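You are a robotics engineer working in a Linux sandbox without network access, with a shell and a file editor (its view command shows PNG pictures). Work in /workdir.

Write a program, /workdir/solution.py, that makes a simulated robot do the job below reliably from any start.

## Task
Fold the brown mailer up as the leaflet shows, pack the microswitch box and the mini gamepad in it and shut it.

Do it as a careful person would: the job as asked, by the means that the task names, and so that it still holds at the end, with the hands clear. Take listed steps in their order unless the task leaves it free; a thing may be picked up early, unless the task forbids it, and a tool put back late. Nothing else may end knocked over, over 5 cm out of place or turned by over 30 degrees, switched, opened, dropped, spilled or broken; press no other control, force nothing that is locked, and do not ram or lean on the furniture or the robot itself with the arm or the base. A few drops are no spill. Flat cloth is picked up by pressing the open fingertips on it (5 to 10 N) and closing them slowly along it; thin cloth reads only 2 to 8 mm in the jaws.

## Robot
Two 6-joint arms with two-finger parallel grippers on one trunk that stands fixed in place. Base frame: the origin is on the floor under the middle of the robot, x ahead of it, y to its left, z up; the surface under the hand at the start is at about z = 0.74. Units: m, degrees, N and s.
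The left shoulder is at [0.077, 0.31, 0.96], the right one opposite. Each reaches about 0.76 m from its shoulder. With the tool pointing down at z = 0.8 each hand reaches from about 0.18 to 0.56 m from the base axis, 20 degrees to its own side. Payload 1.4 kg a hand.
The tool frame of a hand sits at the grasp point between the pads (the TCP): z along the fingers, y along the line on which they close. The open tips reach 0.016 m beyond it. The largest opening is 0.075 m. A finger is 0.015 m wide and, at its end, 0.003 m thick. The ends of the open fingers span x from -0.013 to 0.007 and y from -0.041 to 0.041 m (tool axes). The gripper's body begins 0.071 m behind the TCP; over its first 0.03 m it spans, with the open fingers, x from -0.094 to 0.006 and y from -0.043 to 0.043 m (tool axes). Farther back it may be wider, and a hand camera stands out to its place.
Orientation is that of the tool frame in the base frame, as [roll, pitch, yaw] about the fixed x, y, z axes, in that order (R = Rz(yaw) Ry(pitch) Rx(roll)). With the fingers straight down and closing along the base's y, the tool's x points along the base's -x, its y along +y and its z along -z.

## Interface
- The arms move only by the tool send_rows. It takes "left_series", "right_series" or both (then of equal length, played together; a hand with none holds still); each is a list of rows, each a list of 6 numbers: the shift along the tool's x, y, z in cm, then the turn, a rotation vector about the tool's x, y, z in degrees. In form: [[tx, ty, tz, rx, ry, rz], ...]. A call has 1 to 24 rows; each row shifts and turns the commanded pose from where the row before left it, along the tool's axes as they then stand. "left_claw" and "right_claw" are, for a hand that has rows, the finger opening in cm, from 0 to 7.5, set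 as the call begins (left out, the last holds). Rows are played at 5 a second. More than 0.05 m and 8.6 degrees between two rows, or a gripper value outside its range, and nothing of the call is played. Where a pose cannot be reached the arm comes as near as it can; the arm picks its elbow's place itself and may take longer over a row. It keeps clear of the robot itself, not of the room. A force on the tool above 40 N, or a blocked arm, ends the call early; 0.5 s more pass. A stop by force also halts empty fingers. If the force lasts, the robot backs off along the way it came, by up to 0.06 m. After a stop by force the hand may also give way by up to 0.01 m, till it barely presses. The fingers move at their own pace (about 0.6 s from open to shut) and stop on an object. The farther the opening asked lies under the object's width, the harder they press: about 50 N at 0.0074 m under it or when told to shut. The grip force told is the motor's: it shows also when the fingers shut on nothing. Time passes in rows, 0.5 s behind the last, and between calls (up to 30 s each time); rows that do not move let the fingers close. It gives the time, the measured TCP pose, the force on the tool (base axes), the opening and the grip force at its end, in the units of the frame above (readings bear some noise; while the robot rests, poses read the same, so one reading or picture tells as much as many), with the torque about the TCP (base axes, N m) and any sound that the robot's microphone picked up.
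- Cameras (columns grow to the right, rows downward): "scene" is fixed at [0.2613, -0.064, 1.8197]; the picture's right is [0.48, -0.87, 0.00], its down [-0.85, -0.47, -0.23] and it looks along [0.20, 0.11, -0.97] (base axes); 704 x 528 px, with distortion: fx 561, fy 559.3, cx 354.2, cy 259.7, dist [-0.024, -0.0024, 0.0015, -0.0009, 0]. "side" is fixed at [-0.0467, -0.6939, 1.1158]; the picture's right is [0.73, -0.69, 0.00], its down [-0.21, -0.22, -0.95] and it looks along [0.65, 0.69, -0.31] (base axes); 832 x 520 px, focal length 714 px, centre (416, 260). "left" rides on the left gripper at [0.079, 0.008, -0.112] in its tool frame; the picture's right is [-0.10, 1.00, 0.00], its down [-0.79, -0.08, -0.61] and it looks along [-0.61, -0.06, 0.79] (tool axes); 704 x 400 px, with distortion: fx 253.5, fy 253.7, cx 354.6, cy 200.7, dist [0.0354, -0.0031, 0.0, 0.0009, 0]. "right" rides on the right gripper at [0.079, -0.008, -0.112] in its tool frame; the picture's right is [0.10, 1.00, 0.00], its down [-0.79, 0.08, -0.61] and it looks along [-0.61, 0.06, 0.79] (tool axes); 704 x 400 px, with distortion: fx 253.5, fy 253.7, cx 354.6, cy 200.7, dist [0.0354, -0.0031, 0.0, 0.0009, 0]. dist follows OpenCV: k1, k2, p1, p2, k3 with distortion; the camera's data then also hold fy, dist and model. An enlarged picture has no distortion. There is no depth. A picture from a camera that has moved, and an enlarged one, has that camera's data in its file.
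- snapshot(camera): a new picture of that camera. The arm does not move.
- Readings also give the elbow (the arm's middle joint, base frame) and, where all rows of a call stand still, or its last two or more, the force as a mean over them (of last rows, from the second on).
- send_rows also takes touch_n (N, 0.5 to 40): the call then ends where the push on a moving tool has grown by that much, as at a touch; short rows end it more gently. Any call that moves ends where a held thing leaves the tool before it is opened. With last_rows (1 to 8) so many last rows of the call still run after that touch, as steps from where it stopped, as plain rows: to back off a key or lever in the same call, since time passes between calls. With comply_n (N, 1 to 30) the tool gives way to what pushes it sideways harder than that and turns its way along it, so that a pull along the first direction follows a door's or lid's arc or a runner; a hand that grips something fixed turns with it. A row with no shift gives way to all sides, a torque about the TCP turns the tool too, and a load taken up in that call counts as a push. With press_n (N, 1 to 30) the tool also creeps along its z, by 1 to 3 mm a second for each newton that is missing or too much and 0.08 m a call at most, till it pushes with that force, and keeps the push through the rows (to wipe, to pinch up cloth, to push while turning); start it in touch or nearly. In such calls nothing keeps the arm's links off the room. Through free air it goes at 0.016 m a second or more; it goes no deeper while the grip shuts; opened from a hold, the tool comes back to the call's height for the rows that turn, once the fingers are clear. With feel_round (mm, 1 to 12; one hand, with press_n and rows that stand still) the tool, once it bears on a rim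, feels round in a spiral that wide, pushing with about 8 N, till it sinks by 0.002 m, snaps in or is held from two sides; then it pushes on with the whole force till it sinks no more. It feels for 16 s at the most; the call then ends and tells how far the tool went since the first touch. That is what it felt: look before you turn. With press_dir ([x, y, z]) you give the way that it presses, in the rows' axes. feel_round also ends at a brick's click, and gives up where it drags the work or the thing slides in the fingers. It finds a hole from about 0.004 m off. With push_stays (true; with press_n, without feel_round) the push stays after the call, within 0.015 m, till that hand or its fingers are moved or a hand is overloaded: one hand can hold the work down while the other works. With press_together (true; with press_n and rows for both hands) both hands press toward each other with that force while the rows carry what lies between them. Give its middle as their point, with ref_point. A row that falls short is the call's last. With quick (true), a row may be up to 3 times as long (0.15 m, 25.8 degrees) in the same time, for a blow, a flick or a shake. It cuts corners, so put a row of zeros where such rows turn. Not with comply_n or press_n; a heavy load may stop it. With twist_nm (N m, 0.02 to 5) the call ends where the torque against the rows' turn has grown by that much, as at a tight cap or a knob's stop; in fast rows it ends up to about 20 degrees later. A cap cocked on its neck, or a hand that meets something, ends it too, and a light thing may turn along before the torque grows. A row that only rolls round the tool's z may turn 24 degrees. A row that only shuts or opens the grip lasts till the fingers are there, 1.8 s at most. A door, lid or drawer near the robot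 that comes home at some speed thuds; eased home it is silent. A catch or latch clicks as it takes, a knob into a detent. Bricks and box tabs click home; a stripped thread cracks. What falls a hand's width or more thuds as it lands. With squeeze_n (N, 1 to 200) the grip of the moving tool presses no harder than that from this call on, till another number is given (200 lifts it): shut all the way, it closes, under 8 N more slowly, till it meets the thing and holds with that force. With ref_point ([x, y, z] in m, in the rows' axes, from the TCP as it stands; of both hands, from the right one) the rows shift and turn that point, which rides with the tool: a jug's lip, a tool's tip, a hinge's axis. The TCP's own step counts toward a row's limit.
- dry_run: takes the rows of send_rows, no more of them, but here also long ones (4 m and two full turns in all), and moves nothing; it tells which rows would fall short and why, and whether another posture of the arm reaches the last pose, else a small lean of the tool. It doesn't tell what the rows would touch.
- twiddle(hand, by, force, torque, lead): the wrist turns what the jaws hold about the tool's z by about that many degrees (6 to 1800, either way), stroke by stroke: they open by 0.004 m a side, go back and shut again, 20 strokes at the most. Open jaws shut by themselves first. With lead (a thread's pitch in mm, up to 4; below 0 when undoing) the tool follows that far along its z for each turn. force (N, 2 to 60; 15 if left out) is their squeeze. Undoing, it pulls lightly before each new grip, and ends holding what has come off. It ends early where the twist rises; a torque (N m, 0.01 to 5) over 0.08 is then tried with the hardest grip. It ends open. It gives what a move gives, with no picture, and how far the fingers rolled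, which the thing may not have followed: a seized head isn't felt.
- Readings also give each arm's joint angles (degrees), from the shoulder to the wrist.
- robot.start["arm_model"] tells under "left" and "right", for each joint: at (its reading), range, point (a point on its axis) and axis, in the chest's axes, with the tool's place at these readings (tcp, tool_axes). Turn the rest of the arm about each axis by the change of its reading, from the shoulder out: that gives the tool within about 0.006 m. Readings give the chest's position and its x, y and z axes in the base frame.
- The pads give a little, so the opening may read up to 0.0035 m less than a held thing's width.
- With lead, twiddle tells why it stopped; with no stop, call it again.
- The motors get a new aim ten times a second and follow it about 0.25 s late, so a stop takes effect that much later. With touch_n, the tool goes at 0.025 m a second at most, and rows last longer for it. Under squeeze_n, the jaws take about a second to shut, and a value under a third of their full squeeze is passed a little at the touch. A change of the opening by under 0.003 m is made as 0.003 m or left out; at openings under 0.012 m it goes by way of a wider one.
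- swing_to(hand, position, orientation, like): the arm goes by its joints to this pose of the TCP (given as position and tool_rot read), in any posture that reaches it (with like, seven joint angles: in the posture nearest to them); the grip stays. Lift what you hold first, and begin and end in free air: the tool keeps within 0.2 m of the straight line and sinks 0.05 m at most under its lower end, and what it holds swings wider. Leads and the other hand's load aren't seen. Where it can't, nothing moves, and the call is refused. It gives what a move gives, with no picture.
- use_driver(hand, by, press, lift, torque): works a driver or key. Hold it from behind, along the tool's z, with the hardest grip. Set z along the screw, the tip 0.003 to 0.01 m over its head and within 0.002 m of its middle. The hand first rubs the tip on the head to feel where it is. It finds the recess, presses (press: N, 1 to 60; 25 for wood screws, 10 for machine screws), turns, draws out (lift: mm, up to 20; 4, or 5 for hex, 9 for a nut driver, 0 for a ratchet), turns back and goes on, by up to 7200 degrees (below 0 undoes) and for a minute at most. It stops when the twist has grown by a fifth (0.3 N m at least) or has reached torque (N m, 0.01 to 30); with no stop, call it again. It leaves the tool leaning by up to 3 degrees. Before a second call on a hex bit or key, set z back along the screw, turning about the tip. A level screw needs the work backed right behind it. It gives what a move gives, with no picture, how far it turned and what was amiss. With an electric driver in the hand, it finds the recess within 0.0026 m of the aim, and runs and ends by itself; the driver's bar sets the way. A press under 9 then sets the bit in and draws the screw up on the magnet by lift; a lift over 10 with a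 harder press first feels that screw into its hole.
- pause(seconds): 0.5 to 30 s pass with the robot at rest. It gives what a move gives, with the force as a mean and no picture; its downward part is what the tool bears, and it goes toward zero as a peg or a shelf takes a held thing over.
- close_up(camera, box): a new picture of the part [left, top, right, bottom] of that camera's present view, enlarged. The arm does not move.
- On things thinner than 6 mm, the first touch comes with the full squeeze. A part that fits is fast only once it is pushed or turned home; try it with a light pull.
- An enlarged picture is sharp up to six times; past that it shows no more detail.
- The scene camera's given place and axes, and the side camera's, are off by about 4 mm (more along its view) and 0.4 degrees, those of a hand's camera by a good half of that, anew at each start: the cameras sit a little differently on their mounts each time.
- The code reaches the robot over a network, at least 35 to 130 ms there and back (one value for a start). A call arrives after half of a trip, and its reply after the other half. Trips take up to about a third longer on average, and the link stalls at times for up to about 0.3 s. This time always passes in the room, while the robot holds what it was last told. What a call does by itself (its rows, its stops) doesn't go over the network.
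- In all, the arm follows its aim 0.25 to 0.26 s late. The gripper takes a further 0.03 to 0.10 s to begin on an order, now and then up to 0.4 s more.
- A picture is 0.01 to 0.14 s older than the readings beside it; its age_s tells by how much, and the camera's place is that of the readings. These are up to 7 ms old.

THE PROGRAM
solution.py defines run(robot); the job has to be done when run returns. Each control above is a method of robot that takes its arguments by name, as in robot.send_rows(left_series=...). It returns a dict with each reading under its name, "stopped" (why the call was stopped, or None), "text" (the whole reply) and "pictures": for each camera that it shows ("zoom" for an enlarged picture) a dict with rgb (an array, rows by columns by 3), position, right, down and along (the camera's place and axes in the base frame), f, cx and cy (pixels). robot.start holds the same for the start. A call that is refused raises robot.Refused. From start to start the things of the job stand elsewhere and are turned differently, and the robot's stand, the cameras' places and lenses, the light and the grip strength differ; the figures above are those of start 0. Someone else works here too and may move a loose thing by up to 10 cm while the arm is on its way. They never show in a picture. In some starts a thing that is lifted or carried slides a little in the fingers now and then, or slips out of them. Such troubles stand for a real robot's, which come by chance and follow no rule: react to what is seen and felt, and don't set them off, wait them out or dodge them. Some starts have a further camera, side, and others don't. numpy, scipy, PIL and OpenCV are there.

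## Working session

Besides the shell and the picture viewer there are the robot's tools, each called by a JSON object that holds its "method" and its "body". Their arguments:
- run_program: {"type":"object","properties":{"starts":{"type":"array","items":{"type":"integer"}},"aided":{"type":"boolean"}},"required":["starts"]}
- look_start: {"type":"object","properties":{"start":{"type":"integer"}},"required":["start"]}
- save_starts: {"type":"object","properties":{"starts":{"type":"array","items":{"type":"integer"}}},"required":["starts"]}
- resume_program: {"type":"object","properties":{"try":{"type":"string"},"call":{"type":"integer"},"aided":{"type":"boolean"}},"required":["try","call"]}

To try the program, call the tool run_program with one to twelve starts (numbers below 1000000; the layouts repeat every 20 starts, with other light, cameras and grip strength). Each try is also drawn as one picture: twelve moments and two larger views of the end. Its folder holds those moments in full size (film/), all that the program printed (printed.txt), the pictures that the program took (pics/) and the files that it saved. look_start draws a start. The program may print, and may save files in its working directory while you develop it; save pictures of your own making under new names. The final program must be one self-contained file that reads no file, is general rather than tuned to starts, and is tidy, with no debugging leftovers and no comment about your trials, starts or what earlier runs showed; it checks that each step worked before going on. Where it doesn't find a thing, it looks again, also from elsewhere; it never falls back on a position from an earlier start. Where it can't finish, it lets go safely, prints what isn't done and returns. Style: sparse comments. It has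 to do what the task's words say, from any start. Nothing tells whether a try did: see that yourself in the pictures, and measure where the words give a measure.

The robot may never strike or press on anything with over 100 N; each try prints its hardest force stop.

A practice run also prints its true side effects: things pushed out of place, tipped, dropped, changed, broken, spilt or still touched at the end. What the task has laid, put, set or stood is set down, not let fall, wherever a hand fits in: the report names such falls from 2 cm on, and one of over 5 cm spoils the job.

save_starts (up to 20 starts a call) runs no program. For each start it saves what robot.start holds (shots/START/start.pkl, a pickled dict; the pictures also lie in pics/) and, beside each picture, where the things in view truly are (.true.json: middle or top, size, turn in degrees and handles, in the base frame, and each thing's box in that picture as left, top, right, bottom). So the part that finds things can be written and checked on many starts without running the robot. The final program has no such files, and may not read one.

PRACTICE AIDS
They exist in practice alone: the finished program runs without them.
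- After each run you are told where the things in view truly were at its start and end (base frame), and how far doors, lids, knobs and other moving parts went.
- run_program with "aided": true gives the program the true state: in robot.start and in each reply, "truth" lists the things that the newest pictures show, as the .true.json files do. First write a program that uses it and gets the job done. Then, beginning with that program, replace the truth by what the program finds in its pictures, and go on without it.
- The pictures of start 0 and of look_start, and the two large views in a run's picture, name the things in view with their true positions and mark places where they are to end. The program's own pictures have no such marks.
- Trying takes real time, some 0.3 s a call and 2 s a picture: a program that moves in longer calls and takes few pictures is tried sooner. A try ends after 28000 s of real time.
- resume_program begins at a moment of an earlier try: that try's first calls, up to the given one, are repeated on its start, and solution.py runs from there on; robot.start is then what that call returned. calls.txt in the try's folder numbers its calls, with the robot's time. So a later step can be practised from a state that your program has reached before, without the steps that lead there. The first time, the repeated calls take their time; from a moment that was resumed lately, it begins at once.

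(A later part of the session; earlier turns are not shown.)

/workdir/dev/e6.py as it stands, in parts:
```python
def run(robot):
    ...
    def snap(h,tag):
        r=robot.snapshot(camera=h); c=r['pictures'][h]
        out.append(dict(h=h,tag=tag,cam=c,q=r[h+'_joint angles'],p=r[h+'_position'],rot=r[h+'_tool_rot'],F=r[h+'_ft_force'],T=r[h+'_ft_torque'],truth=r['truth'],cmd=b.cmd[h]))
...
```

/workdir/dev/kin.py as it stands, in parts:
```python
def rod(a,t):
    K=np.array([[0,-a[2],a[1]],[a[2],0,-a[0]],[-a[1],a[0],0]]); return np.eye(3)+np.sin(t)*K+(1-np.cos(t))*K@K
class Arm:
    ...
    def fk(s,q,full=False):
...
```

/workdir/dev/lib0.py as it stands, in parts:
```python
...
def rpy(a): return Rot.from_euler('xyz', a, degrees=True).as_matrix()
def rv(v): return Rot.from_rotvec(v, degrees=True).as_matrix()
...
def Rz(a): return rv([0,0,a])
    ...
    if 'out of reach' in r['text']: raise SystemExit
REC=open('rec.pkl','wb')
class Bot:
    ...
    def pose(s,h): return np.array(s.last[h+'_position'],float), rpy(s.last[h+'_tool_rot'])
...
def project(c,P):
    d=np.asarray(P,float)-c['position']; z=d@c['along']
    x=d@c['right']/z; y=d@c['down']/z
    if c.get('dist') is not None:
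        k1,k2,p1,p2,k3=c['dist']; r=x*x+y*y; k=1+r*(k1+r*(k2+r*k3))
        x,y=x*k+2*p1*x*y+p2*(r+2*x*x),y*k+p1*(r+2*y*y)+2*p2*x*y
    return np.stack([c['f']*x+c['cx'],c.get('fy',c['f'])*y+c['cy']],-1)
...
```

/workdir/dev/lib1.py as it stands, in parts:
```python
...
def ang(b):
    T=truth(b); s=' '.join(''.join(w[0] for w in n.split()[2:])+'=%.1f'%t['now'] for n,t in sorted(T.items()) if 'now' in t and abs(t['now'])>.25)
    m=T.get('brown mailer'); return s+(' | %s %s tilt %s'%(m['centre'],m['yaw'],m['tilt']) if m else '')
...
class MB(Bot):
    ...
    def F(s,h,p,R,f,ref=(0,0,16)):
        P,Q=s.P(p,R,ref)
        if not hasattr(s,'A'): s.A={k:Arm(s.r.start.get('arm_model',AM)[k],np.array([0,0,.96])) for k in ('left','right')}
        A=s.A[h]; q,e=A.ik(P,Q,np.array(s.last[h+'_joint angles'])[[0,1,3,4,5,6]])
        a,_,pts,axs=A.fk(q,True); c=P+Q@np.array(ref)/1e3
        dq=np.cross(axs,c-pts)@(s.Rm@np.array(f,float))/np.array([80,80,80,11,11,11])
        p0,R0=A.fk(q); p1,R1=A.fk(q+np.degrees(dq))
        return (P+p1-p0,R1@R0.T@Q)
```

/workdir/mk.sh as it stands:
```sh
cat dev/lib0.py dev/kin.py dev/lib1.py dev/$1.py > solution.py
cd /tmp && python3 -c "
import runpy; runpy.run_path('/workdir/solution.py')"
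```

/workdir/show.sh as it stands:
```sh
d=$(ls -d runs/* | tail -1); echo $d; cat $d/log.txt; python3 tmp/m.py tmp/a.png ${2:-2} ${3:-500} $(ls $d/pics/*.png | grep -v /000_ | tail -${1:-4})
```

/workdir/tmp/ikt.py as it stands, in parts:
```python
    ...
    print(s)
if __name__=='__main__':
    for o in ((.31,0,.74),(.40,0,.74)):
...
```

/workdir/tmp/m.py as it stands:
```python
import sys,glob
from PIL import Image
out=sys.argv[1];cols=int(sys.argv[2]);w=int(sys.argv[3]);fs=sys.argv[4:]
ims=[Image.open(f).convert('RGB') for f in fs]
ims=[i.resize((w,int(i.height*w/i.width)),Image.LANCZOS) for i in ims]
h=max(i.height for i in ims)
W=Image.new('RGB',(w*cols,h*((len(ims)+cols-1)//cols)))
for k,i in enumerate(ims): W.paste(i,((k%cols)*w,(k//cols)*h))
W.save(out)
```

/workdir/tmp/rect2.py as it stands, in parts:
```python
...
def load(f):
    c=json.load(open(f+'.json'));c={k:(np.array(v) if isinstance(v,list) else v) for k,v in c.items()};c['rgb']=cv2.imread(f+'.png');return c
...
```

{"method": "run_program", "body": {"starts": [1], "aided": true}}

```text
start 1: the program crashed; ended at 5 s after 4 calls; force stops 0; side effects: none; picture: runs/023_start1/film.png
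truly, at the start (base frame, m): brown mailer middle [0.431, 0.042, 0.741], turned -82.0 degrees; microswitch box middle [0.471, -0.23, 0.748], turned -154.0 degrees; brown mailer inside top [0.435, 0.043, 0.743], turned -82.0 degrees; mini gamepad middle [0.57, 0.373, 0.748], turned -156.0 degrees; brown mailer left inner wall middle [0.405, 0.223, 0.741], turned to -0.0 degrees (shut 90.0, open 0.0); brown mailer right inner wall middle [0.456, -0.139, 0.741], turned to -0.0 degrees (shut 90.0, open 0.0); brown mailer left wall top middle [0.409, 0.191, 0.741], turned to -0.0 degrees (shut 90.0, open 0.0)
truly, at the end (base frame, m): brown mailer middle [0.431, 0.042, 0.741], turned -82.0 degrees; microswitch box middle [0.471, -0.23, 0.748], turned -154.0 degrees; brown mailer inside top [0.435, 0.043, 0.743], turned -82.0 degrees; mini gamepad middle [0.57, 0.373, 0.748], turned -156.0 degrees; brown mailer right outer wall middle [0.447, -0.075, 0.741], turned to -0.0 degrees (shut 90.0, open 0.0); brown mailer right wall top middle [0.452, -0.107, 0.741], turned to -0.0 degrees (shut 90.0, open 0.0); brown mailer right front ear middle [0.367, -0.076, 0.741], turned to -0.0 degrees (shut 90.0, open 0.0); brown mailer right inner wall middle [0.456, -0.139, 0.741], turned to -0.0 degrees (shut 90.0, open 0.0); brown mailer right back ear middle [0.525, -0.053, 0.741], turned to 0.0 degrees (shut 90.0, open 0.0); brown mailer front wall middle [0.351, 0.031, 0.741], turned to 0.0 degrees (shut 90.0, open 0.0); brown mailer back wall middle [0.511, 0.053, 0.741], turned to -0.0 degrees (shut 90.0, open 0.0); brown mailer right lid wing middle [0.604, -0.033, 0.741], turned to 0.0 degrees (shut 90.0, open 0.0); brown mailer lid middle [0.59, 0.065, 0.741], turned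 to -0.0 degrees (shut 90.0, open 0.0); brown mailer left front ear middle [0.337, 0.137, 0.741], turned to -0.0 degrees (shut 90.0, open 0.0); brown mailer left outer wall middle [0.414, 0.159, 0.741], turned to -0.0 degrees (shut 90.0, open 0.0); brown mailer left back ear middle [0.494, 0.16, 0.741], turned to 0.0 degrees (shut 90.0, open 0.0)
truly, parts that move: brown mailer left inner wall turns from 90 (shut) to 0 (open) degrees: -0 at the start, -0 to -0 on the way, -0 at the end; brown mailer right inner wall turns from 90 (shut) to 0 (open) degrees: -0 at the start, -0 to -0 on the way, -0 at the end; brown mailer left wall top turns from 90 (shut) to 0 (open) degrees: -0 at the start, -0 to -0 on the way, -0 at the end; brown mailer left outer wall turns from 90 (shut) to 0 (open) degrees: -0 at the start, -0 to -0 on the way, -0 at the end; brown mailer left front ear turns from 90 (shut) to 0 (open) degrees: -0 at the start, -0 to -0 on the way, -0 at the end; brown mailer left back ear turns from 90 (shut) to 0 (open) degrees: 0 at the start, 0 to 0 on the way, 0 at the end; brown mailer right wall top turns from 90 (shut) to 0 (open) degrees: -0 at the start, -0 to -0 on the way, -0 at the end; brown mailer right front ear turns from 90 (shut) to 0 (open) degrees: -0 at the start, -0 to -0 on the way, -0 at the end
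Traceback (most recent call last):
  File "solution.py", line 145, in run
    b.go(**{h:(P,Q)},step=.04); snap(h,'free')
                                ~~~~^^^^^^^^^^
  File "solution.py", line 130, in snap
    out.append(dict(h=h,tag=tag,cam=c,q=r[h+'_joint angles'],p=r[h+'_position'],rot=r[h+'_tool_rot'],F=r[h+'_ft_force'],T=r[h+'_ft_torque'],truth=r['truth'],cmd=b.cmd[h]))
                                        ~^^^^^^^^^^^^^^^^^^^
KeyError: 'right_joint angles'
```

```bash
cd /workdir; sh show.sh 48 6 260; ls -la $(ls -d runs/* | tail -1)
```

```text
runs/023_start1
total 964
drwxr-xr-x  4 agent agent   4096 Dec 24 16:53 .
drwxr-xr-x 24 agent agent   4096 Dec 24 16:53 ..
-rw-r--r--  1 agent agent     70 Jan  1  1970 calls.txt
drwxr-xr-x  2 agent agent   4096 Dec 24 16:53 film
-rw-r--r--  1 agent agent 945948 Jan  1  1970 film.png
-rw-r--r--  1 agent agent      0 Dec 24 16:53 log.txt
drwxr-xr-x  2 agent agent   4096 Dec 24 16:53 pics
-rw-r--r--  1 agent agent    689 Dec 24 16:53 printed.txt
-rw-r--r--  1 agent agent   1733 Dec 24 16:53 rec.pkl
-rw-r--r--  1 agent agent   9627 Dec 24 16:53 solution.py
```

View /workdir/tmp/a.png

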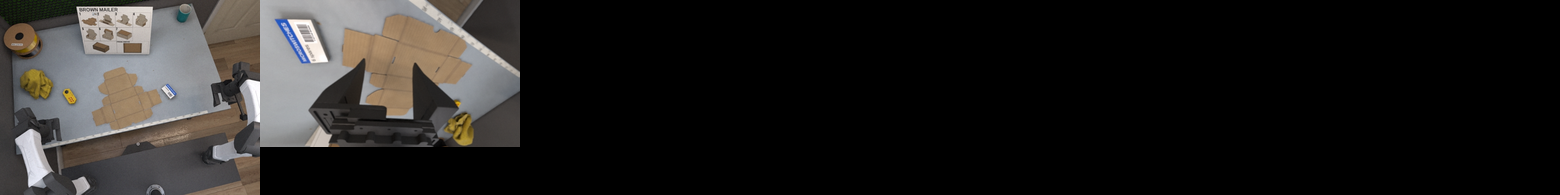

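```bash
cd /workdir; python3 - <<'E'
s=open('dev/e6.py').read()
s=s.replace("r=robot.snapshot(camera=h); c=r['pictures'][h]","r=robot.pause(seconds=.5); z=robot.snapshot(camera=h); c=z['pictures'][h]").replace("truth=r['truth']","truth=z['truth']")
open('dev/e6.py','w').write(s)
E
sh mk.sh e6
```

```text
(no output)
```

{"method": "run_program", "body": {"starts": [1], "aided": true}}

```text
start 1: the program ran to its end; ended at 164 s after 153 calls; force stops 0; side effects: none; picture: runs/024_start1/film.png
truly, at the start (base frame, m): brown mailer middle [0.431, 0.042, 0.741], turned -82.0 degrees; microswitch box middle [0.471, -0.23, 0.748], turned -154.0 degrees; brown mailer inside top [0.435, 0.043, 0.743], turned -82.0 degrees; mini gamepad middle [0.57, 0.373, 0.748], turned -156.0 degrees; brown mailer left inner wall middle [0.405, 0.223, 0.741], turned to -0.0 degrees (shut 90.0, open 0.0); brown mailer right inner wall middle [0.456, -0.139, 0.741], turned to -0.0 degrees (shut 90.0, open 0.0); brown mailer left wall top middle [0.409, 0.191, 0.741], turned to -0.0 degrees (shut 90.0, open 0.0)
truly, at the end (base frame, m): brown mailer middle [0.431, 0.042, 0.742], turned -82.0 degrees; microswitch box middle [0.471, -0.23, 0.748], turned -154.0 degrees; brown mailer inside top [0.435, 0.043, 0.743], turned -82.0 degrees; mini gamepad middle [0.57, 0.373, 0.748], turned -156.0 degrees; brown mailer left inner wall middle [0.405, 0.223, 0.742], turned to 0.0 degrees (shut 90.0, open 0.0); brown mailer left wall top middle [0.409, 0.191, 0.742], turned to 0.0 degrees (shut 90.0, open 0.0); brown mailer left outer wall middle [0.414, 0.159, 0.742], turned to -0.0 degrees (shut 90.0, open 0.0); brown mailer left front ear middle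 [0.337, 0.137, 0.742], turned to -0.0 degrees (shut 90.0, open 0.0); brown mailer right inner wall middle [0.456, -0.139, 0.742], turned to -0.0 degrees (shut 90.0, open 0.0); brown mailer left back ear middle [0.494, 0.16, 0.742], turned to -0.0 degrees (shut 90.0, open 0.0); brown mailer right wall top middle [0.452, -0.107, 0.742], turned to -0.0 degrees (shut 90.0, open 0.0); brown mailer right front ear middle [0.367, -0.076, 0.742], turned to 0.1 degrees (shut 90.0, open 0.0); brown mailer right outer wall middle [0.447, -0.075, 0.742], turned to 0.1 degrees (shut 90.0, open 0.0); brown mailer left lid wing middle [0.576, 0.162, 0.742], turned to -0.0 degrees (shut 90.0, open 0.0); brown mailer front wall middle [0.351, 0.031, 0.742], turned to 0.1 degrees (shut 90.0, open 0.0)
truly, parts that move: brown mailer left inner wall turns from 90 (shut) to 0 (open) degrees: -0 at the start, -0 to -0 on the way, 0 at the end; brown mailer right inner wall turns from 90 (shut) to 0 (open) degrees: -0 at the start, -0 to -0 on the way, -0 at the end; brown mailer left wall top turns from 90 (shut) to 0 (open) degrees: -0 at the start, -0 to -0 on the way, 0 at the end; brown mailer left front ear turns from 90 (shut) to 0 (open) degrees: -0 at the start, -0 to -0 on the way, -0 at the end; brown mailer left outer wall turns from 90 (shut) to 0 (open) degrees: -0 at the start, -0 to -0 on the way, -0 at the end; brown mailer left back ear turns from 90 (shut) to 0 (open) degrees: 0 at the start, 0 to 0 on the way, -0 at the end; brown mailer right wall top turns from 90 (shut) to 0 (open) degrees: -0 at the start, -0 to -0 on the way, -0 at the end; brown mailer right front ear turns from 90 (shut) to 0 (open) degrees: -0 at the start, -0 to 0.1 on the way, 0.1 at the end
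```

```bash
cd /workdir; sh show.sh 48 6 260; ls -la $(ls -d runs/* | tail -1)
```

```text
runs/024_start1
total 43056
drwxr-xr-x  4 agent agent     4096 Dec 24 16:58 .
drwxr-xr-x 25 agent agent     4096 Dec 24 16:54 ..
-rw-r--r--  1 agent agent 42710518 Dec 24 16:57 cal.pkl
-rw-r--r--  1 agent agent     2907 Jan  1  1970 calls.txt
drwxr-xr-x  2 agent agent     4096 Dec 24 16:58 film
-rw-r--r--  1 agent agent  1303587 Jan  1  1970 film.png
-rw-r--r--  1 agent agent        0 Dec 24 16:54 log.txt
drwxr-xr-x  2 agent agent     4096 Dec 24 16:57 pics
-rw-r--r--  1 agent agent        0 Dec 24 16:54 printed.txt
-rw-r--r--  1 agent agent    31196 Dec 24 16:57 rec.pkl
-rw-r--r--  1 agent agent     9654 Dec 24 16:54 solution.py
```

View /workdir/tmp/a.png

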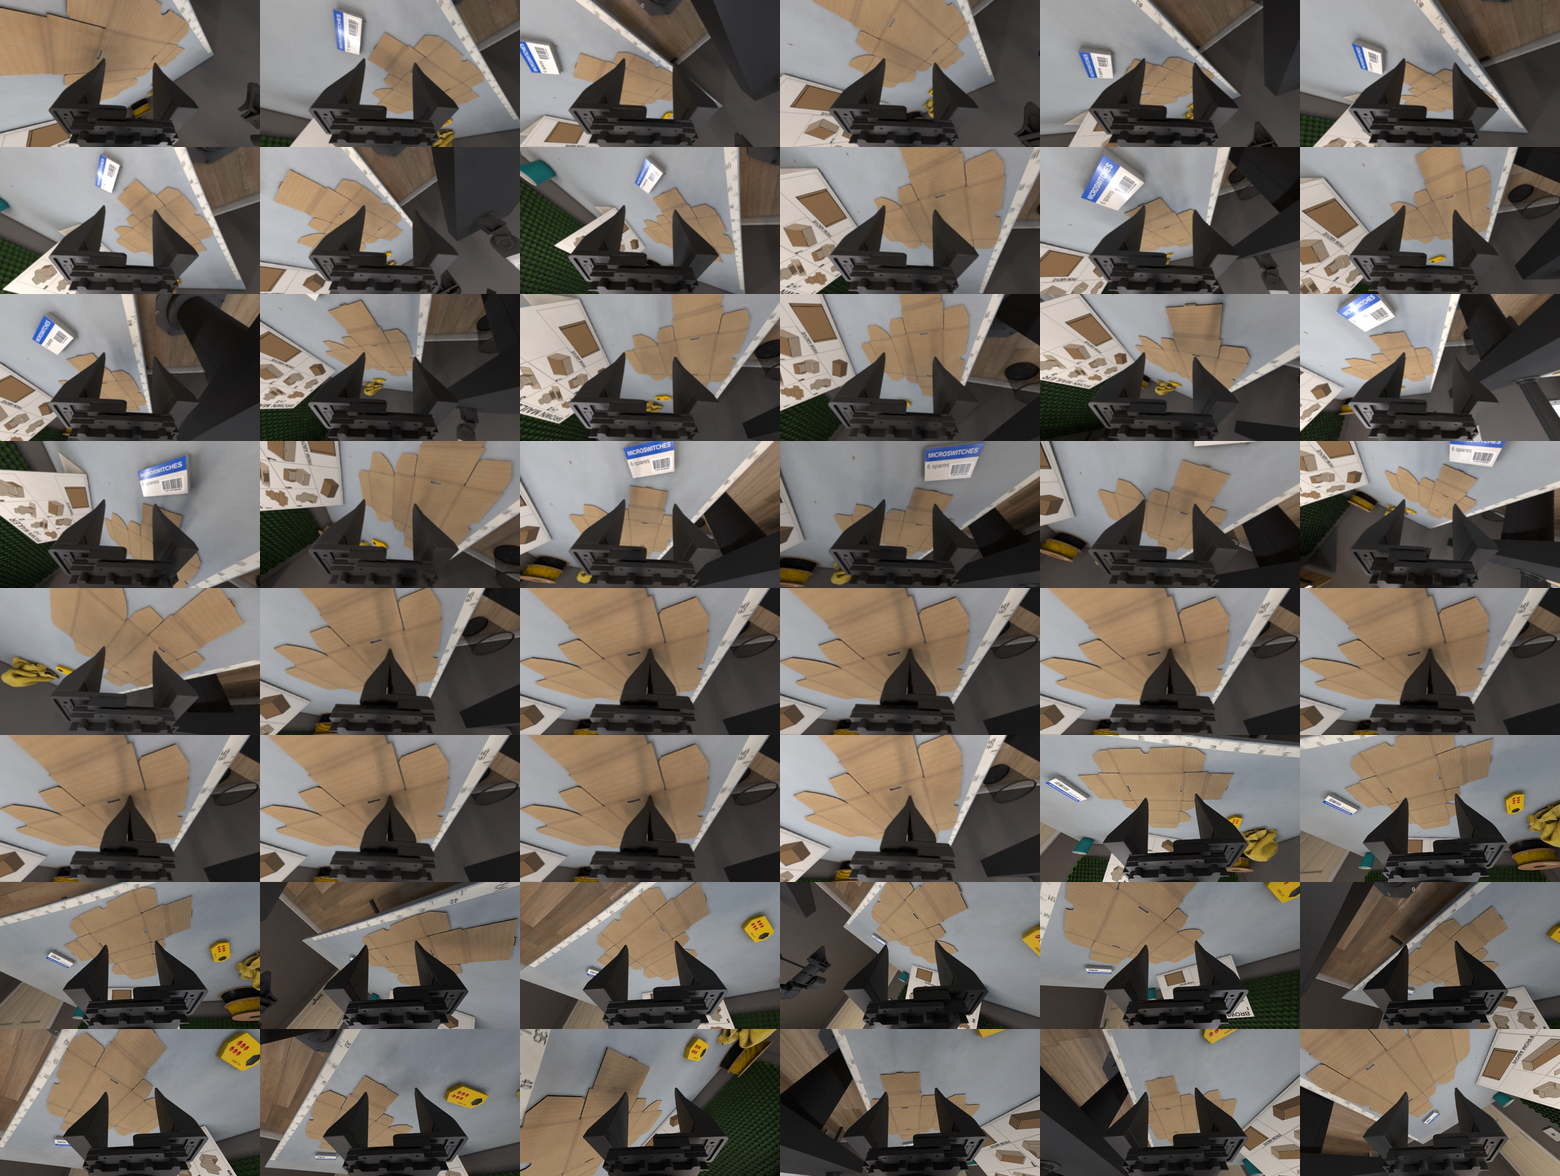

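```bash
cd /workdir; cat > dev/model.py <<'E'
def mirrored(half):
    return half + [(-x, y) for x, y in half[::-1]]
def arc_points(cx, cy, r, angles):
    return [(cx + r*np.cos(np.radians(a)), cy + r*np.sin(np.radians(a))) for a in angles]
EAR=[(84.8,55),(128.5,55),(132.5,59),(132.5,93.5),(108,107.5),(84.8,107.5)]
PANELS={'base':(None,None,None,mirrored([(88.2,-51.5),(88.2,51.5)])),
 'front':('base',(0,-51.5),(-1,0),mirrored(arc_points(0,-110.5,11,(70,35,0))+[(85.5,-110.5),(85.5,-51.5)])),
 'back':('base',(0,51.5),(1,0),mirrored([(85.5,51.5),(85.5,110.6)])),
 'lid':('back',(0,110.6),(1,0),mirrored([(78,110.6),(78,209.8)])),
 'tuck':('lid',(0,209.8),(1,0),mirrored([(72,209.8)]+arc_points(50,241.5,22,(0,30,60,90))))}
for s,n in ((1,'R'),(-1,'L')):
    for name,parent,x,poly in (('fear','front',84.8,[(x,-y) for x,y in EAR]),('bear','back',84.8,EAR),
        ('wing','lid',76.7,[(76.7,113),(90,116),(104,126),(127,156),(127,187),(78,203.5),(76.7,203.5)]),
        ('outer','base',88.2,[(88.2,-53),(147.4,-53),(147.4,53),(88.2,53)]),
        ('top','outer'+n,147.4,[(147.4,-48.5),(154.1,-48.5),(154.1,48.5),(147.4,48.5)]),
        ('inner','top'+n,154.1,[(154.1,-48.5),(211.5,-46),(211.5,-8),(214,-8),(214,8),(211.5,8),(211.5,46),(154.1,48.5)])):
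        PANELS[name+n]=(parent,(s*x,0),(0,-s),[(s*u,v) for u,v in poly])
def fold(ang):
    """Each panel's turn and shift (mm) from the flat blank, for the given hinge angles."""
    T={}
    for n,(parent,at,axis,_) in PANELS.items():
        if parent is None: T[n]=(np.eye(3),np.zeros(3)); continue
        Q=rod([*axis,0],np.radians(ang.get(n,0))); a=np.array([*at,1.5]); R,t=T[parent]
        T[n]=(R@Q,t+R@(a-Q@a))
    return T
def edge_samples(gap=4.):
    out={}
    for n,(_,_,_,poly) in PANELS.items():
        P=np.array(poly,float)
        if cv2.contourArea(P.astype('f4'),True)<0: P=P[::-1]
        pts,tan=[],[]
        for a,b in zip(P,np.roll(P,-1,0)):
            L=np.linalg.norm(b-a); k=int(L/gap)
            for u in (np.arange(k)+.5)/max(k,1): pts.append([*(a+u*(b-a)),1.5]); tan.append([*((b-a)/L),0])
        out[n]=(np.array(pts),np.array(tan))
    return out
EDGES=edge_samples()
def placed(pose,P):
    return (P@Rz(pose[2]).T)/1e3+[pose[0],pose[1],.74]
def silhouette(cam,pose,ang,scale=1):
    m=np.zeros([k*scale for k in cam['rgb'].shape[:2]],'u1'); T=fold(ang)
    for n,(_,_,_,poly) in PANELS.items():
        P=np.array(poly,float); P=np.concatenate([np.linspace(a,b,4,endpoint=False) for a,b in zip(P,np.roll(P,-1,0))])
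        for z in (0,1.5,3):
            W=placed(pose,np.c_[P,np.full(len(P),z)]@T[n][0].T+T[n][1])
            W=W[(W-cam['position'])@cam['along']>.02]
            if len(W)>2: cv2.fillPoly(m,[np.clip((project(cam,W)*scale+(scale-1)/2)*16,-1e6,1e6).astype('i4')],1,shift=4)
    return m
def sample(img,uv):
    uv=np.asarray(uv,'f4'); f=uv.reshape(-1,uv.shape[-2],2)
    return cv2.remap(img,f[...,0].copy(),f[...,1].copy(),cv2.INTER_LINEAR,borderMode=cv2.BORDER_REPLICATE).reshape(uv.shape[:-1]+img.shape[2:])
def outline(cam,pose,ang):
    """Points on the mailer's outline in this picture: panel, flat place, pixel, outward direction."""
    T=fold(ang); m=silhouette(cam,pose,ang).astype('f4'); H,W=m.shape; names,flat,pix,nor=[],[],[],[]
    for n,(P,t) in EDGES.items():
        pr=lambda X:project(cam,placed(pose,X@T[n][0].T+T[n][1]))
        uv=pr(P); d=pr(P+.5*t)-uv; o=np.c_[d[:,1],-d[:,0]]; o/=np.linalg.norm(o,axis=1)[:,None]+1e-9
        o*=np.sign(np.sum((pr(P+.5*np.c_[t[:,1],-t[:,0],t[:,2]])-uv)*o,1))[:,None]
        X=P.copy(); X[:,2]+=1.5*np.sign(np.sum((pr(P+[0,0,1])-uv)*o,1)); uv=pr(X)
        front=(placed(pose,X@T[n][0].T+T[n][1])-cam['position'])@cam['along']>.03
        ok=front&(uv>4).all(1)&(uv<[W-5,H-5]).all(1)
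        ok&=sample(m,uv[:,None]+np.array([2.5,4,6])[:,None]*o[:,None]).max(1)<.3
        names+=[n]*ok.sum(); flat.append(X[ok]); pix.append(uv[ok]); nor.append(o[ok])
    return np.array(names),np.concatenate(flat),np.concatenate(pix),np.concatenate(nor)
E
cat > tmp/cal.py <<'E'
import sys
for f in ('lib0','kin','model'): exec(open(f'dev/{f}.py').read().replace("REC=open('rec.pkl','wb')",""))
from scipy.optimize import least_squares
def brownness(rgb):
    f=cv2.GaussianBlur(rgb.astype('f4'),(0,0),.7); return (f[...,0]-f[...,2])/(f.sum(2)+30),f.mean(2)
def search(cam,uv,o,w):
    if 'br' not in cam: cam['br'],cam['lum']=brownness(cam['rgb'])
    s=np.arange(-w-3,w+3.1,.5); L=uv[:,None]+s[:,None]*o[:,None]
    c=sample(cam['br'],L); lum=sample(cam['lum'],L)
    g=(c[:,:-12]+c[:,2:-10]+c[:,4:-8]-c[:,8:-4]-c[:,10:-2]-c[:,12:])/3
    g=g*(lum[:,12:]>.5*lum[:,:-12])*(c[:,:-12]>.08)
    k=np.clip((g*(1-.3*(s[6:-6]/w)**2)).argmax(1),1,g.shape[1]-2); i=np.arange(len(k))
    a,b,d=g[i,k-1],g[i,k],g[i,k+1]
    return s[6:-6][k]+.5*np.clip(.5*(a-d)/np.minimum(a-2*b+d,-1e-6),-1,1),b>.06
def moved(cam,x):
    R=rv(x[3:]); return dict(cam,position=cam['position']+x[:3]/1e3,right=R@cam['right'],down=R@cam['down'],along=R@cam['along'])
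def pnp(cam,pose):
    x=np.zeros(6); cam['br'],cam['lum']=brownness(cam['rgb'])
    for w in (25,20,14,10,6,4,3,3):
        n,X,uv,o=outline(moved(cam,x),pose,{}); d,ok=search(cam,uv,o,w)
        X,uv,o,d=X[ok],uv[ok],o[ok],d[ok]; Wp=placed(pose,X)
        r=least_squares(lambda x:np.r_[np.sum((project(moved(cam,x),Wp)-uv)*o,1)-d,x/np.r_[10,10,10,4,4,4]*w*.3],x,loss='cauchy',f_scale=w*.15); x=r.x
    return x,r.fun[:-6],X,uv,o,d,np.linalg.inv(r.jac.T@r.jac)
if __name__=='__main__':
    D=pickle.load(open(sys.argv[1],'rb')); pose=np.array([.431,.042,-82]); ims=[]; out=[]
    for e in D:
        cam=e['cam']; cam={k:(np.array(v) if isinstance(v,list) else v) for k,v in cam.items()}
        x,res,X,uv,o,d,C=pnp(cam,pose)
        if e['h']!='scene':
            R=rpy(e['rot']); tip=np.array(e['p'])+R@[0,0,.016]; dt=x[:3]+1e3*(rv(x[3:])-np.eye(3))@(tip-cam['position'])
            print(e['h'][0],e['tag'],'tip',np.round(dt,1),'rot',np.round(x[3:],1),'tool',np.round(R.T@x[3:],1),len(res),'%.2f'%np.median(abs(res)),np.round(e['q']).astype(int))
            out.append(dict({k:v for k,v in e.items() if k!='cam'},cam={k:v for k,v in cam.items() if k!='rgb'},x=x,X=X,uv=uv+o*d[:,None],o=o,res=res,C=C))
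        im=cam['rgb'][...,::-1].copy()
        for p in uv: cv2.circle(im,tuple((p*8).astype(int)),8,(0,0,255),-1,cv2.LINE_AA,3)
        ims.append(cv2.resize(im,(704,400)))
    pickle.dump(out,open('tmp/cal_out.pkl','wb'))
    cv2.imwrite('tmp/a.png',np.vstack([np.hstack([ims[i] for i in r]) for r in ((0,4),(18,30))]))
E
python3 tmp/cal.py runs/024_start1/cal.pkl
```

```text
r free tip [ 0.9  0.5 -0.6] rot [ 0.2  1.2 -4.5] tool [-1.   0.1  4.5] 272 0.14 [26 48  0 63 72 79  0]
r free tip [-1.2 -2.2  1.2] rot [ 0.6  3.2 -3.3] tool [-0.6  0.5  4.6] 214 0.15 [ 29  38   0 101  18  63   2]
r free tip [-3.1  1.  -2.2] rot [ 1.2  1.1 -4.2] tool [-1.3  0.2  4.3] 269 0.23 [ 25  33   0  88  53  91 -16]
r free tip [-3.9 -0.4 -2.4] rot [ 0.1  1.  -4.3] tool [-0.5 -0.1  4.4] 161 0.13 [ 39  17   0 105  54  79  -3]
r free tip [-3.1 -0.2 -0.2] rot [ 0.5  2.3 -3.8] tool [-0.9  0.5  4.3] 235 0.14 [ 32  45   0  62  61  76 -10]
r free tip [-3.8  1.  -0. ] rot [ 1.1  2.1 -3.7] tool [-1.3 -0.2  4.2] 178 0.21 [ 19  12   0 121  39  73 -24]
r free tip [-4.7 -1.9 -2.1] rot [ 1.8  1.5 -3.9] tool [-1.2  0.2  4.4] 162 0.15 [ 30  14   0 132  17  93 -18]
r free tip [-4.1  0.9 -3.2] rot [ 1.7  0.9 -3.9] tool [-1.4  0.2  4.1] 275 0.21 [ 28  23   0  92  56  99 -21]
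r free tip [-4.2 -0.8  0.4] rot [-0.3  2.  -4.1] tool [-0.8  0.   4.5] 279 0.19 [ 37  22   0  96  59  71 -17]
r free tip [-4.2  0.3 -5.4] rot [ 2.8  1.1 -2.9] tool [-1.5 -0.2  3.9] 269 0.22 [ 25   2   0 124  25 103 -36]
r free tip [-4.  -3.4 -5.9] rot [ 1.6  1.4 -4. ] tool [-1.4  0.1  4.3] 225 0.18 [ 36  45   0  71  50 100 -37]
r free tip [-4.6 -1.7  0.9] rot [ 0.8  2.1 -4. ] tool [-0.8 -0.8  4.5] 167 0.15 [ 13  31   0 105  42  68 -59]
r free tip [-4.9 -2.5 -2.4] rot [ 1.1  1.8 -4.2] tool [-1.5 -0.4  4.4] 243 0.18 [ 27  50   0  52  73  86 -47]
r free tip [-6.6 -1.8 -2.8] rot [ 1.5  1.5 -3.6] tool [-1.1 -0.6  4. ] 173 0.17 [ 27   4   0 138  25  87 -49]
r free tip [-7.  -1.6 -1.9] rot [ 1.5  2.7 -3.2] tool [-1.  -0.3  4.3] 282 0.19 [ 25   2   0 133  19  73 -50]
r free tip [-5.4 -3.6 -4.4] rot [ 1.8  1.9 -3.9] tool [-1.4 -0.4  4.5] 264 0.17 [ 27  44   0  59  59  90 -52]
r free tip [-5.4 -3.5 -6.1] rot [ 1.4  1.5 -3.7] tool [-1.5  0.1  4. ] 248 0.17 [ 43  33   0  79  53 103 -43]
r free tip [-5.1 -2.1 -4.8] rot [ 2.3  2.7 -2.6] tool [-1.1 -0.4  4.2] 280 0.19 [ 22  19   0 125  -2  78 -58]
r free tip [-4.8 -2.5  2.5] rot [ 0.7  2.3 -3.8] tool [-0.4 -1.3  4.3] 288 0.21 [  5  19   0 107  60  64 -86]
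r free tip [-3.5 -4.1 -8.3] rot [ 3.1  1.4 -2.6] tool [-1.2 -0.7  4.1] 195 0.18 [ 23  21   0 130 -10 102 -73]
r free tip [-3.6 -4.9 -8.8] rot [ 2.   1.8 -3. ] tool [-1.4 -0.2  3.8] 256 0.16 [ 44  33   0  90  28 108 -59]
r free tip [-6.8 -4.3 -2.1] rot [ 1.1  1.8 -4.1] tool [-1.  -1.   4.3] 199 0.18 [ 19  31   0  95  48  84 -84]
r free tip [-6.6 -4.2 -2.1] rot [ 0.7  1.8 -4.2] tool [-0.8 -1.2  4.4] 209 0.23 [ 18  51   0  63  64  82 -91]
r free tip [-7.3 -5.1 -4.3] rot [ 1.3  2.2 -3.9] tool [-1.1 -1.   4.4] 276 0.23 [ 25  38   0  85  43  83 -84]
r free tip [-6.2 -5.2 -1.7] rot [ 1.8  3.3 -3.2] tool [-0.2 -1.2  4.8] 327 0.17 [   3   26    0   97   42   54 -104]
r free tip [-6.  -7.7 -4.3] rot [ 0.4  2.6 -3.9] tool [-0.9 -1.1  4.5] 265 0.22 [  30   54    0   56   59   77 -103]
r free tip [-4.4 -4.3 -2.4] rot [ 0.4  2.3 -4.1] tool [-1.2  0.   4.5] 230 0.13 [ 36  45   0  85  40  80 -41]
r (0, 0, -4) tip [-3.7 -4.4 -1.8] rot [ 0.4  2.2 -4.1] tool [-1.1 -0.   4.6] 227 0.18 [ 36  48   0  87  35  80 -41]
r (0, 0, -20) tip [-2.2 -3.6  0.6] rot [ 0.6  1.8 -4.2] tool [-0.8 -0.3  4.5] 222 0.19 [ 36  48   0  87  35  80 -41]
r (4, 0, -20) tip [-1.6  0.9  2. ] rot [ 1.1  1.5 -3.9] tool [-0.7 -0.9  4.2] 224 0.20 [ 36  48   0  87  35  80 -41]
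r (-4, 0, -20) tip [-1.8 -5.7  0.4] rot [ 0.3  1.8 -4.3] tool [-0.7  0.   4.6] 223 0.19 [ 36  49   0  86  35  80 -41]
r (0, 4, -20) tip [-4.9 -1.7  0.4] rot [ 0.8  2.1 -3.9] tool [-1.3 -0.3  4.3] 223 0.20 [ 36  48   0  87  35  81 -41]
r (0, -4, -20) tip [ 2.9 -2.5  2. ] rot [ 0.8  1.  -4.4] tool [-0.1 -0.7  4.5] 222 0.21 [ 36  48   0  87  35  80 -40]
r (0, 0, -4) tip [-4.3 -4.1 -1.7] rot [ 0.4  2.1 -4.1] tool [-1.1  0.   4.5] 222 0.17 [ 36  48   0  87  35  80 -40]
r free tip [-4.5 -4.4 -2.8] rot [ 0.4  2.2 -4. ] tool [-1.2  0.1  4.5] 228 0.14 [ 36  45   0  85  39  80 -40]
l free tip [ 0.6 -6.2  5.7] rot [-1.1 -3.1  0.3] tool [ 1.5 -2.9 -0.4] 303 0.15 [ 33  18   0 107  46  95  43]
l free tip [ 1.1 -6.7  4. ] rot [-0.8 -3.3  0.1] tool [ 0.5 -3.3 -0.1] 262 0.13 [28 28  0 88 58 92 24]
l free tip [ 1.7 -6.3  3.4] rot [-0.9 -3.2  0.3] tool [ 0.4 -3.3 -0.3] 293 0.14 [31 25  0 90 62 90 23]
l free tip [ 0.9 -5.5  3.5] rot [-0.6 -3.4  0.2] tool [-0.4 -3.2  1.3] 227 0.19 [ 26  16   0 120  32  68  11]
l free tip [ 1.5 -6.6  2.9] rot [-1.  -3.2  0.3] tool [-0.4 -3.4 -0.3] 280 0.13 [30 27  0 86 66 90  6]
l free tip [2.  1.7 2.5] rot [ 0.6 -3.2  0.2] tool [-1.7 -2.1  1.8] 277 0.15 [ -2  25   0  97  58  52 -30]
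l free tip [ 2.  -3.6  7.9] rot [-0.8 -3.2  0.4] tool [-1.2 -3.1 -0.2] 245 0.09 [ 20  24   0 104  32  89 -13]
l free tip [ 0.7 -8.2  1.7] rot [-1.4 -3.5  0.3] tool [-0.9 -3.7 -0.3] 234 0.18 [ 38  13   0 112  53  90   2]
l free tip [ 2.3 -6.2  3.4] rot [-0.9 -3.3  0. ] tool [-1.2 -3.2 -0.2] 233 0.15 [ 22  35   0  87  55  93 -15]
l free tip [ 3.9 -1.1  4. ] rot [-0.1 -3.3  0.2] tool [-2.  -2.6 -0.1] 220 0.19 [  6  27   0 109  41  88 -33]
l free tip [-0.6 -5.7  7.7] rot [-1.4 -3.3  0.2] tool [-1.5 -2.6 -1.9] 221 0.18 [ 29  24   0 130   1 123 -22]
l free tip [ 2.9 -2.   4.6] rot [-0.2 -3.3  0.1] tool [-3.1 -0.8  0.5] 221 0.17 [  6  26   0 103  49  80 -73]
l free tip [ 2.8 -1.4  4.1] rot [-0.6 -3.2  0.3] tool [-3.2 -0.7 -0.2] 220 0.12 [  7  26   0  90  65  89 -81]
l free tip [-0.3 -4.1  9.8] rot [-1.1 -2.8  0.4] tool [-3.  -0.3  0.2] 204 0.12 [ 25  28   0  92  37  81 -78]
```

View /workdir/tmp/a.png

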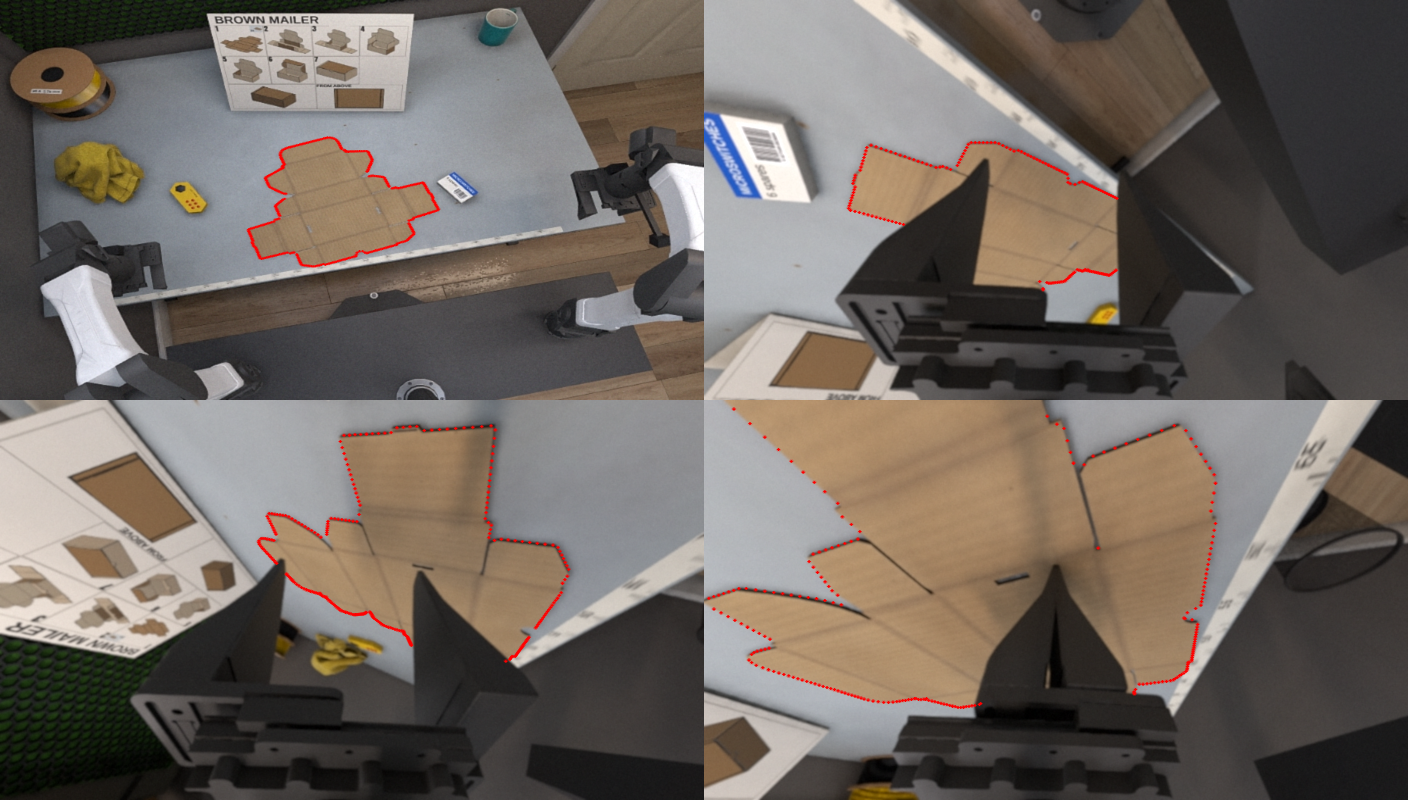

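```bash
cd /workdir; cat > tmp/cal2.py <<'E'
for f in ('lib0','kin','model'): exec(open(f'dev/{f}.py').read().replace("REC=open('rec.pkl','wb')",""))
from scipy.optimize import least_squares
st=pickle.load(open('shots/1/start.pkl','rb')); D=pickle.load(open('tmp/cal_out.pkl','rb'))
AR={h:Arm(st['arm_model'][h],np.array([0,0,.96])) for h in ('left','right')}
K=[0,1,3,4,5,6]
for h in ('right','left'):
    E=[e for e in D if e['h']==h]; A=AR[h]; prev=np.array(st[h+'_joint angles'])[K]
    for e in E:
        q=np.array(e['q'])[K]; e['dir']=np.sign(q-prev); prev=q
        e['a']=A.fk(q,True)
        a,R,pts,axs=e['a']; g=np.array([0,0,-1.])
        com=[None,None,(pts[1]+pts[2])/2,pts[3],pts[4],a-.13*R[:,2]-.02*R[:,0]]
        e['tau']=np.array([sum(m*9.8*np.cross(axs[j],c-pts[j])@g for k,m,c in ((1,1.0,pts[2]),(2,1.0,(pts[2]+pts[3])/2),(3,.45,pts[4]),(4,.4,pts[5]),(5,.7,com[5])) if k>=j) for j in range(6)])
    E=[e for e in E if e['tag']=='free']
    def pred(e,v):
        a,R,pts,axs=e['a']; c=e['cam']['position']; Rt=rpy(e['rot'])
        dq=v[:6]+v[12:18]*e['tau']+v[18:24]*e['dir']
        w=dq@axs+Rt@v[9:12]; t=1e3*np.radians(dq)@np.cross(axs,c-pts)+Rt@v[6:9]
        w=w+v[27:30]; t=t+v[24:27]+1e3*np.cross(np.radians(v[27:30]),c-[.43,.04,.74])
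        return np.r_[t,w]
    for name,sig in (('off+mount',[2]*6+[2]*3+[.25]*3+[1e-4]*12+[.5,.5,.3,.01,.01,.3]),('+flex',[2]*6+[2]*3+[.25]*3+[.3]*3+[.5]*3+[1e-4]*6+[.5,.5,.3,.01,.01,.3]),('+play',[2]*6+[2]*3+[.25]*3+[.3]*3+[.5]*3+[.3]*6+[.5,.5,.3,.01,.01,.3]),('+base',[2]*6+[2]*3+[.25]*3+[.3]*3+[.5]*3+[.3]*6+[5,5,5,1,1,1])):
        sig=np.array(sig)
        r=least_squares(lambda u:np.r_[np.concatenate([(pred(e,u*sig)-e['x'])/[.6,.6,.6,.12,.12,.12] for e in E]),u],np.zeros(30)); v=r.x*sig
        res=np.array([pred(e,v)-e['x'] for e in E])
        print(h,name,'rms',np.round(res.std(0),2)); print('   off',np.round(v[:6],2),'mount',np.round(v[6:12],2),'\n   flex',np.round(v[12:18],3),'play',np.round(v[18:24],2),'base',np.round(v[24:],2))
    print(np.round(np.mean([e['tau'] for e in E],0),2),np.round(np.std([e['tau'] for e in E],0),2))
E
python3 tmp/cal2.py
```

```text
right off+mount rms [0.86 0.71 0.81 0.17 0.21 0.13]
   off [-0.87  0.12  0.25  0.44 -0.82  3.8 ] mount [-1.51  1.8   0.74 -0.18 -0.32  0.  ] 
   flex [-0.  0.  0.  0.  0.  0.] play [-0.  0. -0.  0. -0.  0.] base [-0.52 -0.66 -0.08 -0.01 -0.01  0.4 ]
right +flex rms [0.79 0.79 0.75 0.16 0.14 0.13]
   off [-0.88 -0.53  0.23  0.34 -0.87  3.85] mount [-1.29  1.76  1.38 -0.15 -0.18 -0.  ] 
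   flex [-0.     0.041  0.024  0.484  0.987  0.087] play [-0. -0.  0.  0. -0.  0.] base [-0.23 -0.41 -0.22 -0.   -0.01  0.44]
right +play rms [0.77 0.8  0.73 0.16 0.14 0.11]
   off [-0.86 -0.45  0.15  0.33 -0.89  3.85] mount [-1.26  1.71  1.26 -0.13 -0.18  0.  ] 
   flex [-0.     0.038  0.03   0.504  0.815  0.078] play [-0.03  0.01  0.04  0.04 -0.03  0.02] base [-0.33 -0.49 -0.19 -0.   -0.01  0.43]
right +base rms [0.67 0.71 0.6  0.07 0.13 0.11]
   off [-0.97  0.4   0.3   0.44 -1.2   3.97] mount [-1.42  1.67  0.99 -0.3  -0.11  0.01] 
   flex [-0.     0.048 -0.023  0.498  1.074  0.342] play [-0.03  0.02  0.04  0.02 -0.08  0.03] base [ 3.47  0.14  6.15  0.13 -1.18  0.55]
[ 0.    9.48  5.03  0.41 -0.05  0.02] [0.   2.28 0.37 0.27 0.1  0.04]
left off+mount rms [0.94 1.14 0.66 0.14 0.15 0.13]
   off [ 0.7  -1.21  1.14 -2.89  0.5   0.28] mount [ 1.62 -0.75 -1.73 -0.19 -0.41  0.03] 
   flex [0. 0. 0. 0. 0. 0.] play [-0.  0. -0. -0. -0.  0.] base [-2.03  1.16 -0.17 -0.   -0.01  0.6 ]
left +flex rms [0.86 1.13 0.67 0.13 0.12 0.12]
   off [ 0.7  -1.66  0.7  -2.94  0.49  0.24] mount [ 1.8  -0.68 -1.5  -0.19 -0.34  0.03] 
   flex [0.    0.042 0.09  0.249 0.658 0.594] play [-0. -0. -0. -0. -0.  0.] base [-1.87  1.03 -0.15 -0.   -0.01  0.64]
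left +play rms [0.86 1.14 0.47 0.14 0.11 0.09]
   off [ 0.72 -1.48  0.64 -2.97  0.47  0.27] mount [ 1.91 -0.56 -1.79 -0.23 -0.36  0.03] 
   flex [-0.     0.023  0.119  0.25   0.462  0.447] play [-0.03 -0.04 -0.11 -0.08 -0.04  0.04] base [-1.77  0.96 -0.14 -0.   -0.01  0.63]
left +base rms [0.51 0.41 0.55 0.05 0.1  0.04]
   off [ 0.54  0.1  -0.41 -2.44  0.3   0.34] mount [ 0.21 -0.06 -1.08 -0.15 -0.24 -0.  ] 
   flex [ 0.     0.071 -0.03   0.224  0.507  0.247] play [-0.1  -0.02 -0.03 -0.04 -0.08  0.02] base [-6.16  2.28  6.16 -0.14 -0.92  0.39]
[ 0.    8.65  4.88  0.25 -0.01  0.  ] [0.   0.94 0.4  0.22 0.11 0.04]
```

```bash
cd /workdir
tail -3 runs/020_start1/calls.txt; head -3 runs/020_start1/calls.txt; python3 - <<'E'
import json,glob
for s in range(20):
    d={}
    for f in glob.glob(f'shots/{s}/pics/*.true.json'):
        j=json.load(open(f))
        for t in (j if isinstance(j,list) else j['things']): d[t['name']]=t
    print(s,[(d[n]['centre'][:2],d[n]['yaw'],d[n]['foot_top_z'][0]) if n in d else None for n in ('brown mailer','microswitch box','mini gamepad')])
E
```

```text
55 171.4 s send_rows
56 172.6 s send_rows
57 172.7 s close_up
1 4.1 s send_rows
2 4.3 s close_up
3 5.7 s send_rows
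0 [([0.44, -0.079], -62.0, 0.74), ([0.491, -0.357], 126.0, 0.74), ([0.504, 0.319], 45.0, 0.74)]
1 [([0.431, 0.042], -82.0, 0.74), ([0.471, -0.23], -154.0, 0.74), ([0.57, 0.373], -156.0, 0.74)]
2 [([0.248, -0.069], -105.0, 0.74), ([0.338, -0.325], -64.0, 0.74), ([0.39, 0.297], 163.0, 0.74)]
3 [([0.267, -0.097], -65.0, 0.74), ([0.301, -0.399], -4.0, 0.74), ([0.382, 0.214], 122.0, 0.74)]
4 [([0.33, -0.089], -63.0, 0.74), ([0.398, -0.352], 110.0, 0.74), ([0.413, 0.273], 14.0, 0.74)]
5 [([0.362, 0.068], -77.0, 0.74), ([0.41, -0.213], -164.0, 0.74), ([0.527, 0.427], 86.0, 0.74)]
6 [([0.374, 0.067], -66.0, 0.74), ([0.353, -0.224], -14.0, 0.74), ([0.468, 0.37], -42.0, 0.74)]
7 [([0.412, -0.028], -83.0, 0.74), ([0.514, -0.332], -22.0, 0.74), ([0.439, 0.347], -146.0, 0.74)]
8 [([0.342, 0.053], -73.0, 0.74), ([0.442, -0.288], 59.0, 0.74), ([0.441, 0.358], -87.0, 0.74)]
9 [([0.337, -0.025], -66.0, 0.74), ([0.362, -0.394], -87.0, 0.74), ([0.375, 0.24], 143.0, 0.74)]
10 [([0.365, 0.142], -127.0, 0.74), ([0.419, -0.221], 107.0, 0.74), ([0.394, 0.476], 165.0, 0.74)]
11 [([0.324, 0.062], -123.0, 0.74), ([0.38, -0.229], -105.0, 0.74), ([0.423, 0.423], 11.0, 0.74)]
12 [([0.491, 0.124], -90.0, 0.74), ([0.465, -0.208], 17.0, 0.74), ([0.562, 0.469], 123.0, 0.74)]
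13 [([0.323, -0.058], -99.0, 0.74), ([0.333, -0.394], 117.0, 0.74), ([0.415, 0.263], -42.0, 0.74)]
14 [([0.28, -0.085], -63.0, 0.74), ([0.343, -0.359], -65.0, 0.74), ([0.379, 0.268], 54.0, 0.74)]
15 [([0.322, -0.013], -87.0, 0.74), ([0.385, -0.27], -152.0, 0.74), ([0.331, 0.37], 127.0, 0.74)]
16 [([0.263, -0.027], -123.0, 0.74), ([0.331, -0.367], 35.0, 0.74), ([0.397, 0.33], 112.0, 0.74)]
17 [([0.36, -0.013], -68.0, 0.74), ([0.41, -0.338], -53.0, 0.74), ([0.424, 0.278], -55.0, 0.74)]
18 [([0.428, -0.062], -104.0, 0.74), ([0.416, -0.368], -135.0, 0.74), ([0.524, 0.317], -168.0, 0.74)]
19 [([0.344, -0.003], -59.0, 0.74), ([0.31, -0.268], -176.0, 0.74), ([0.364, 0.342], 11.0, 0.74)]
```

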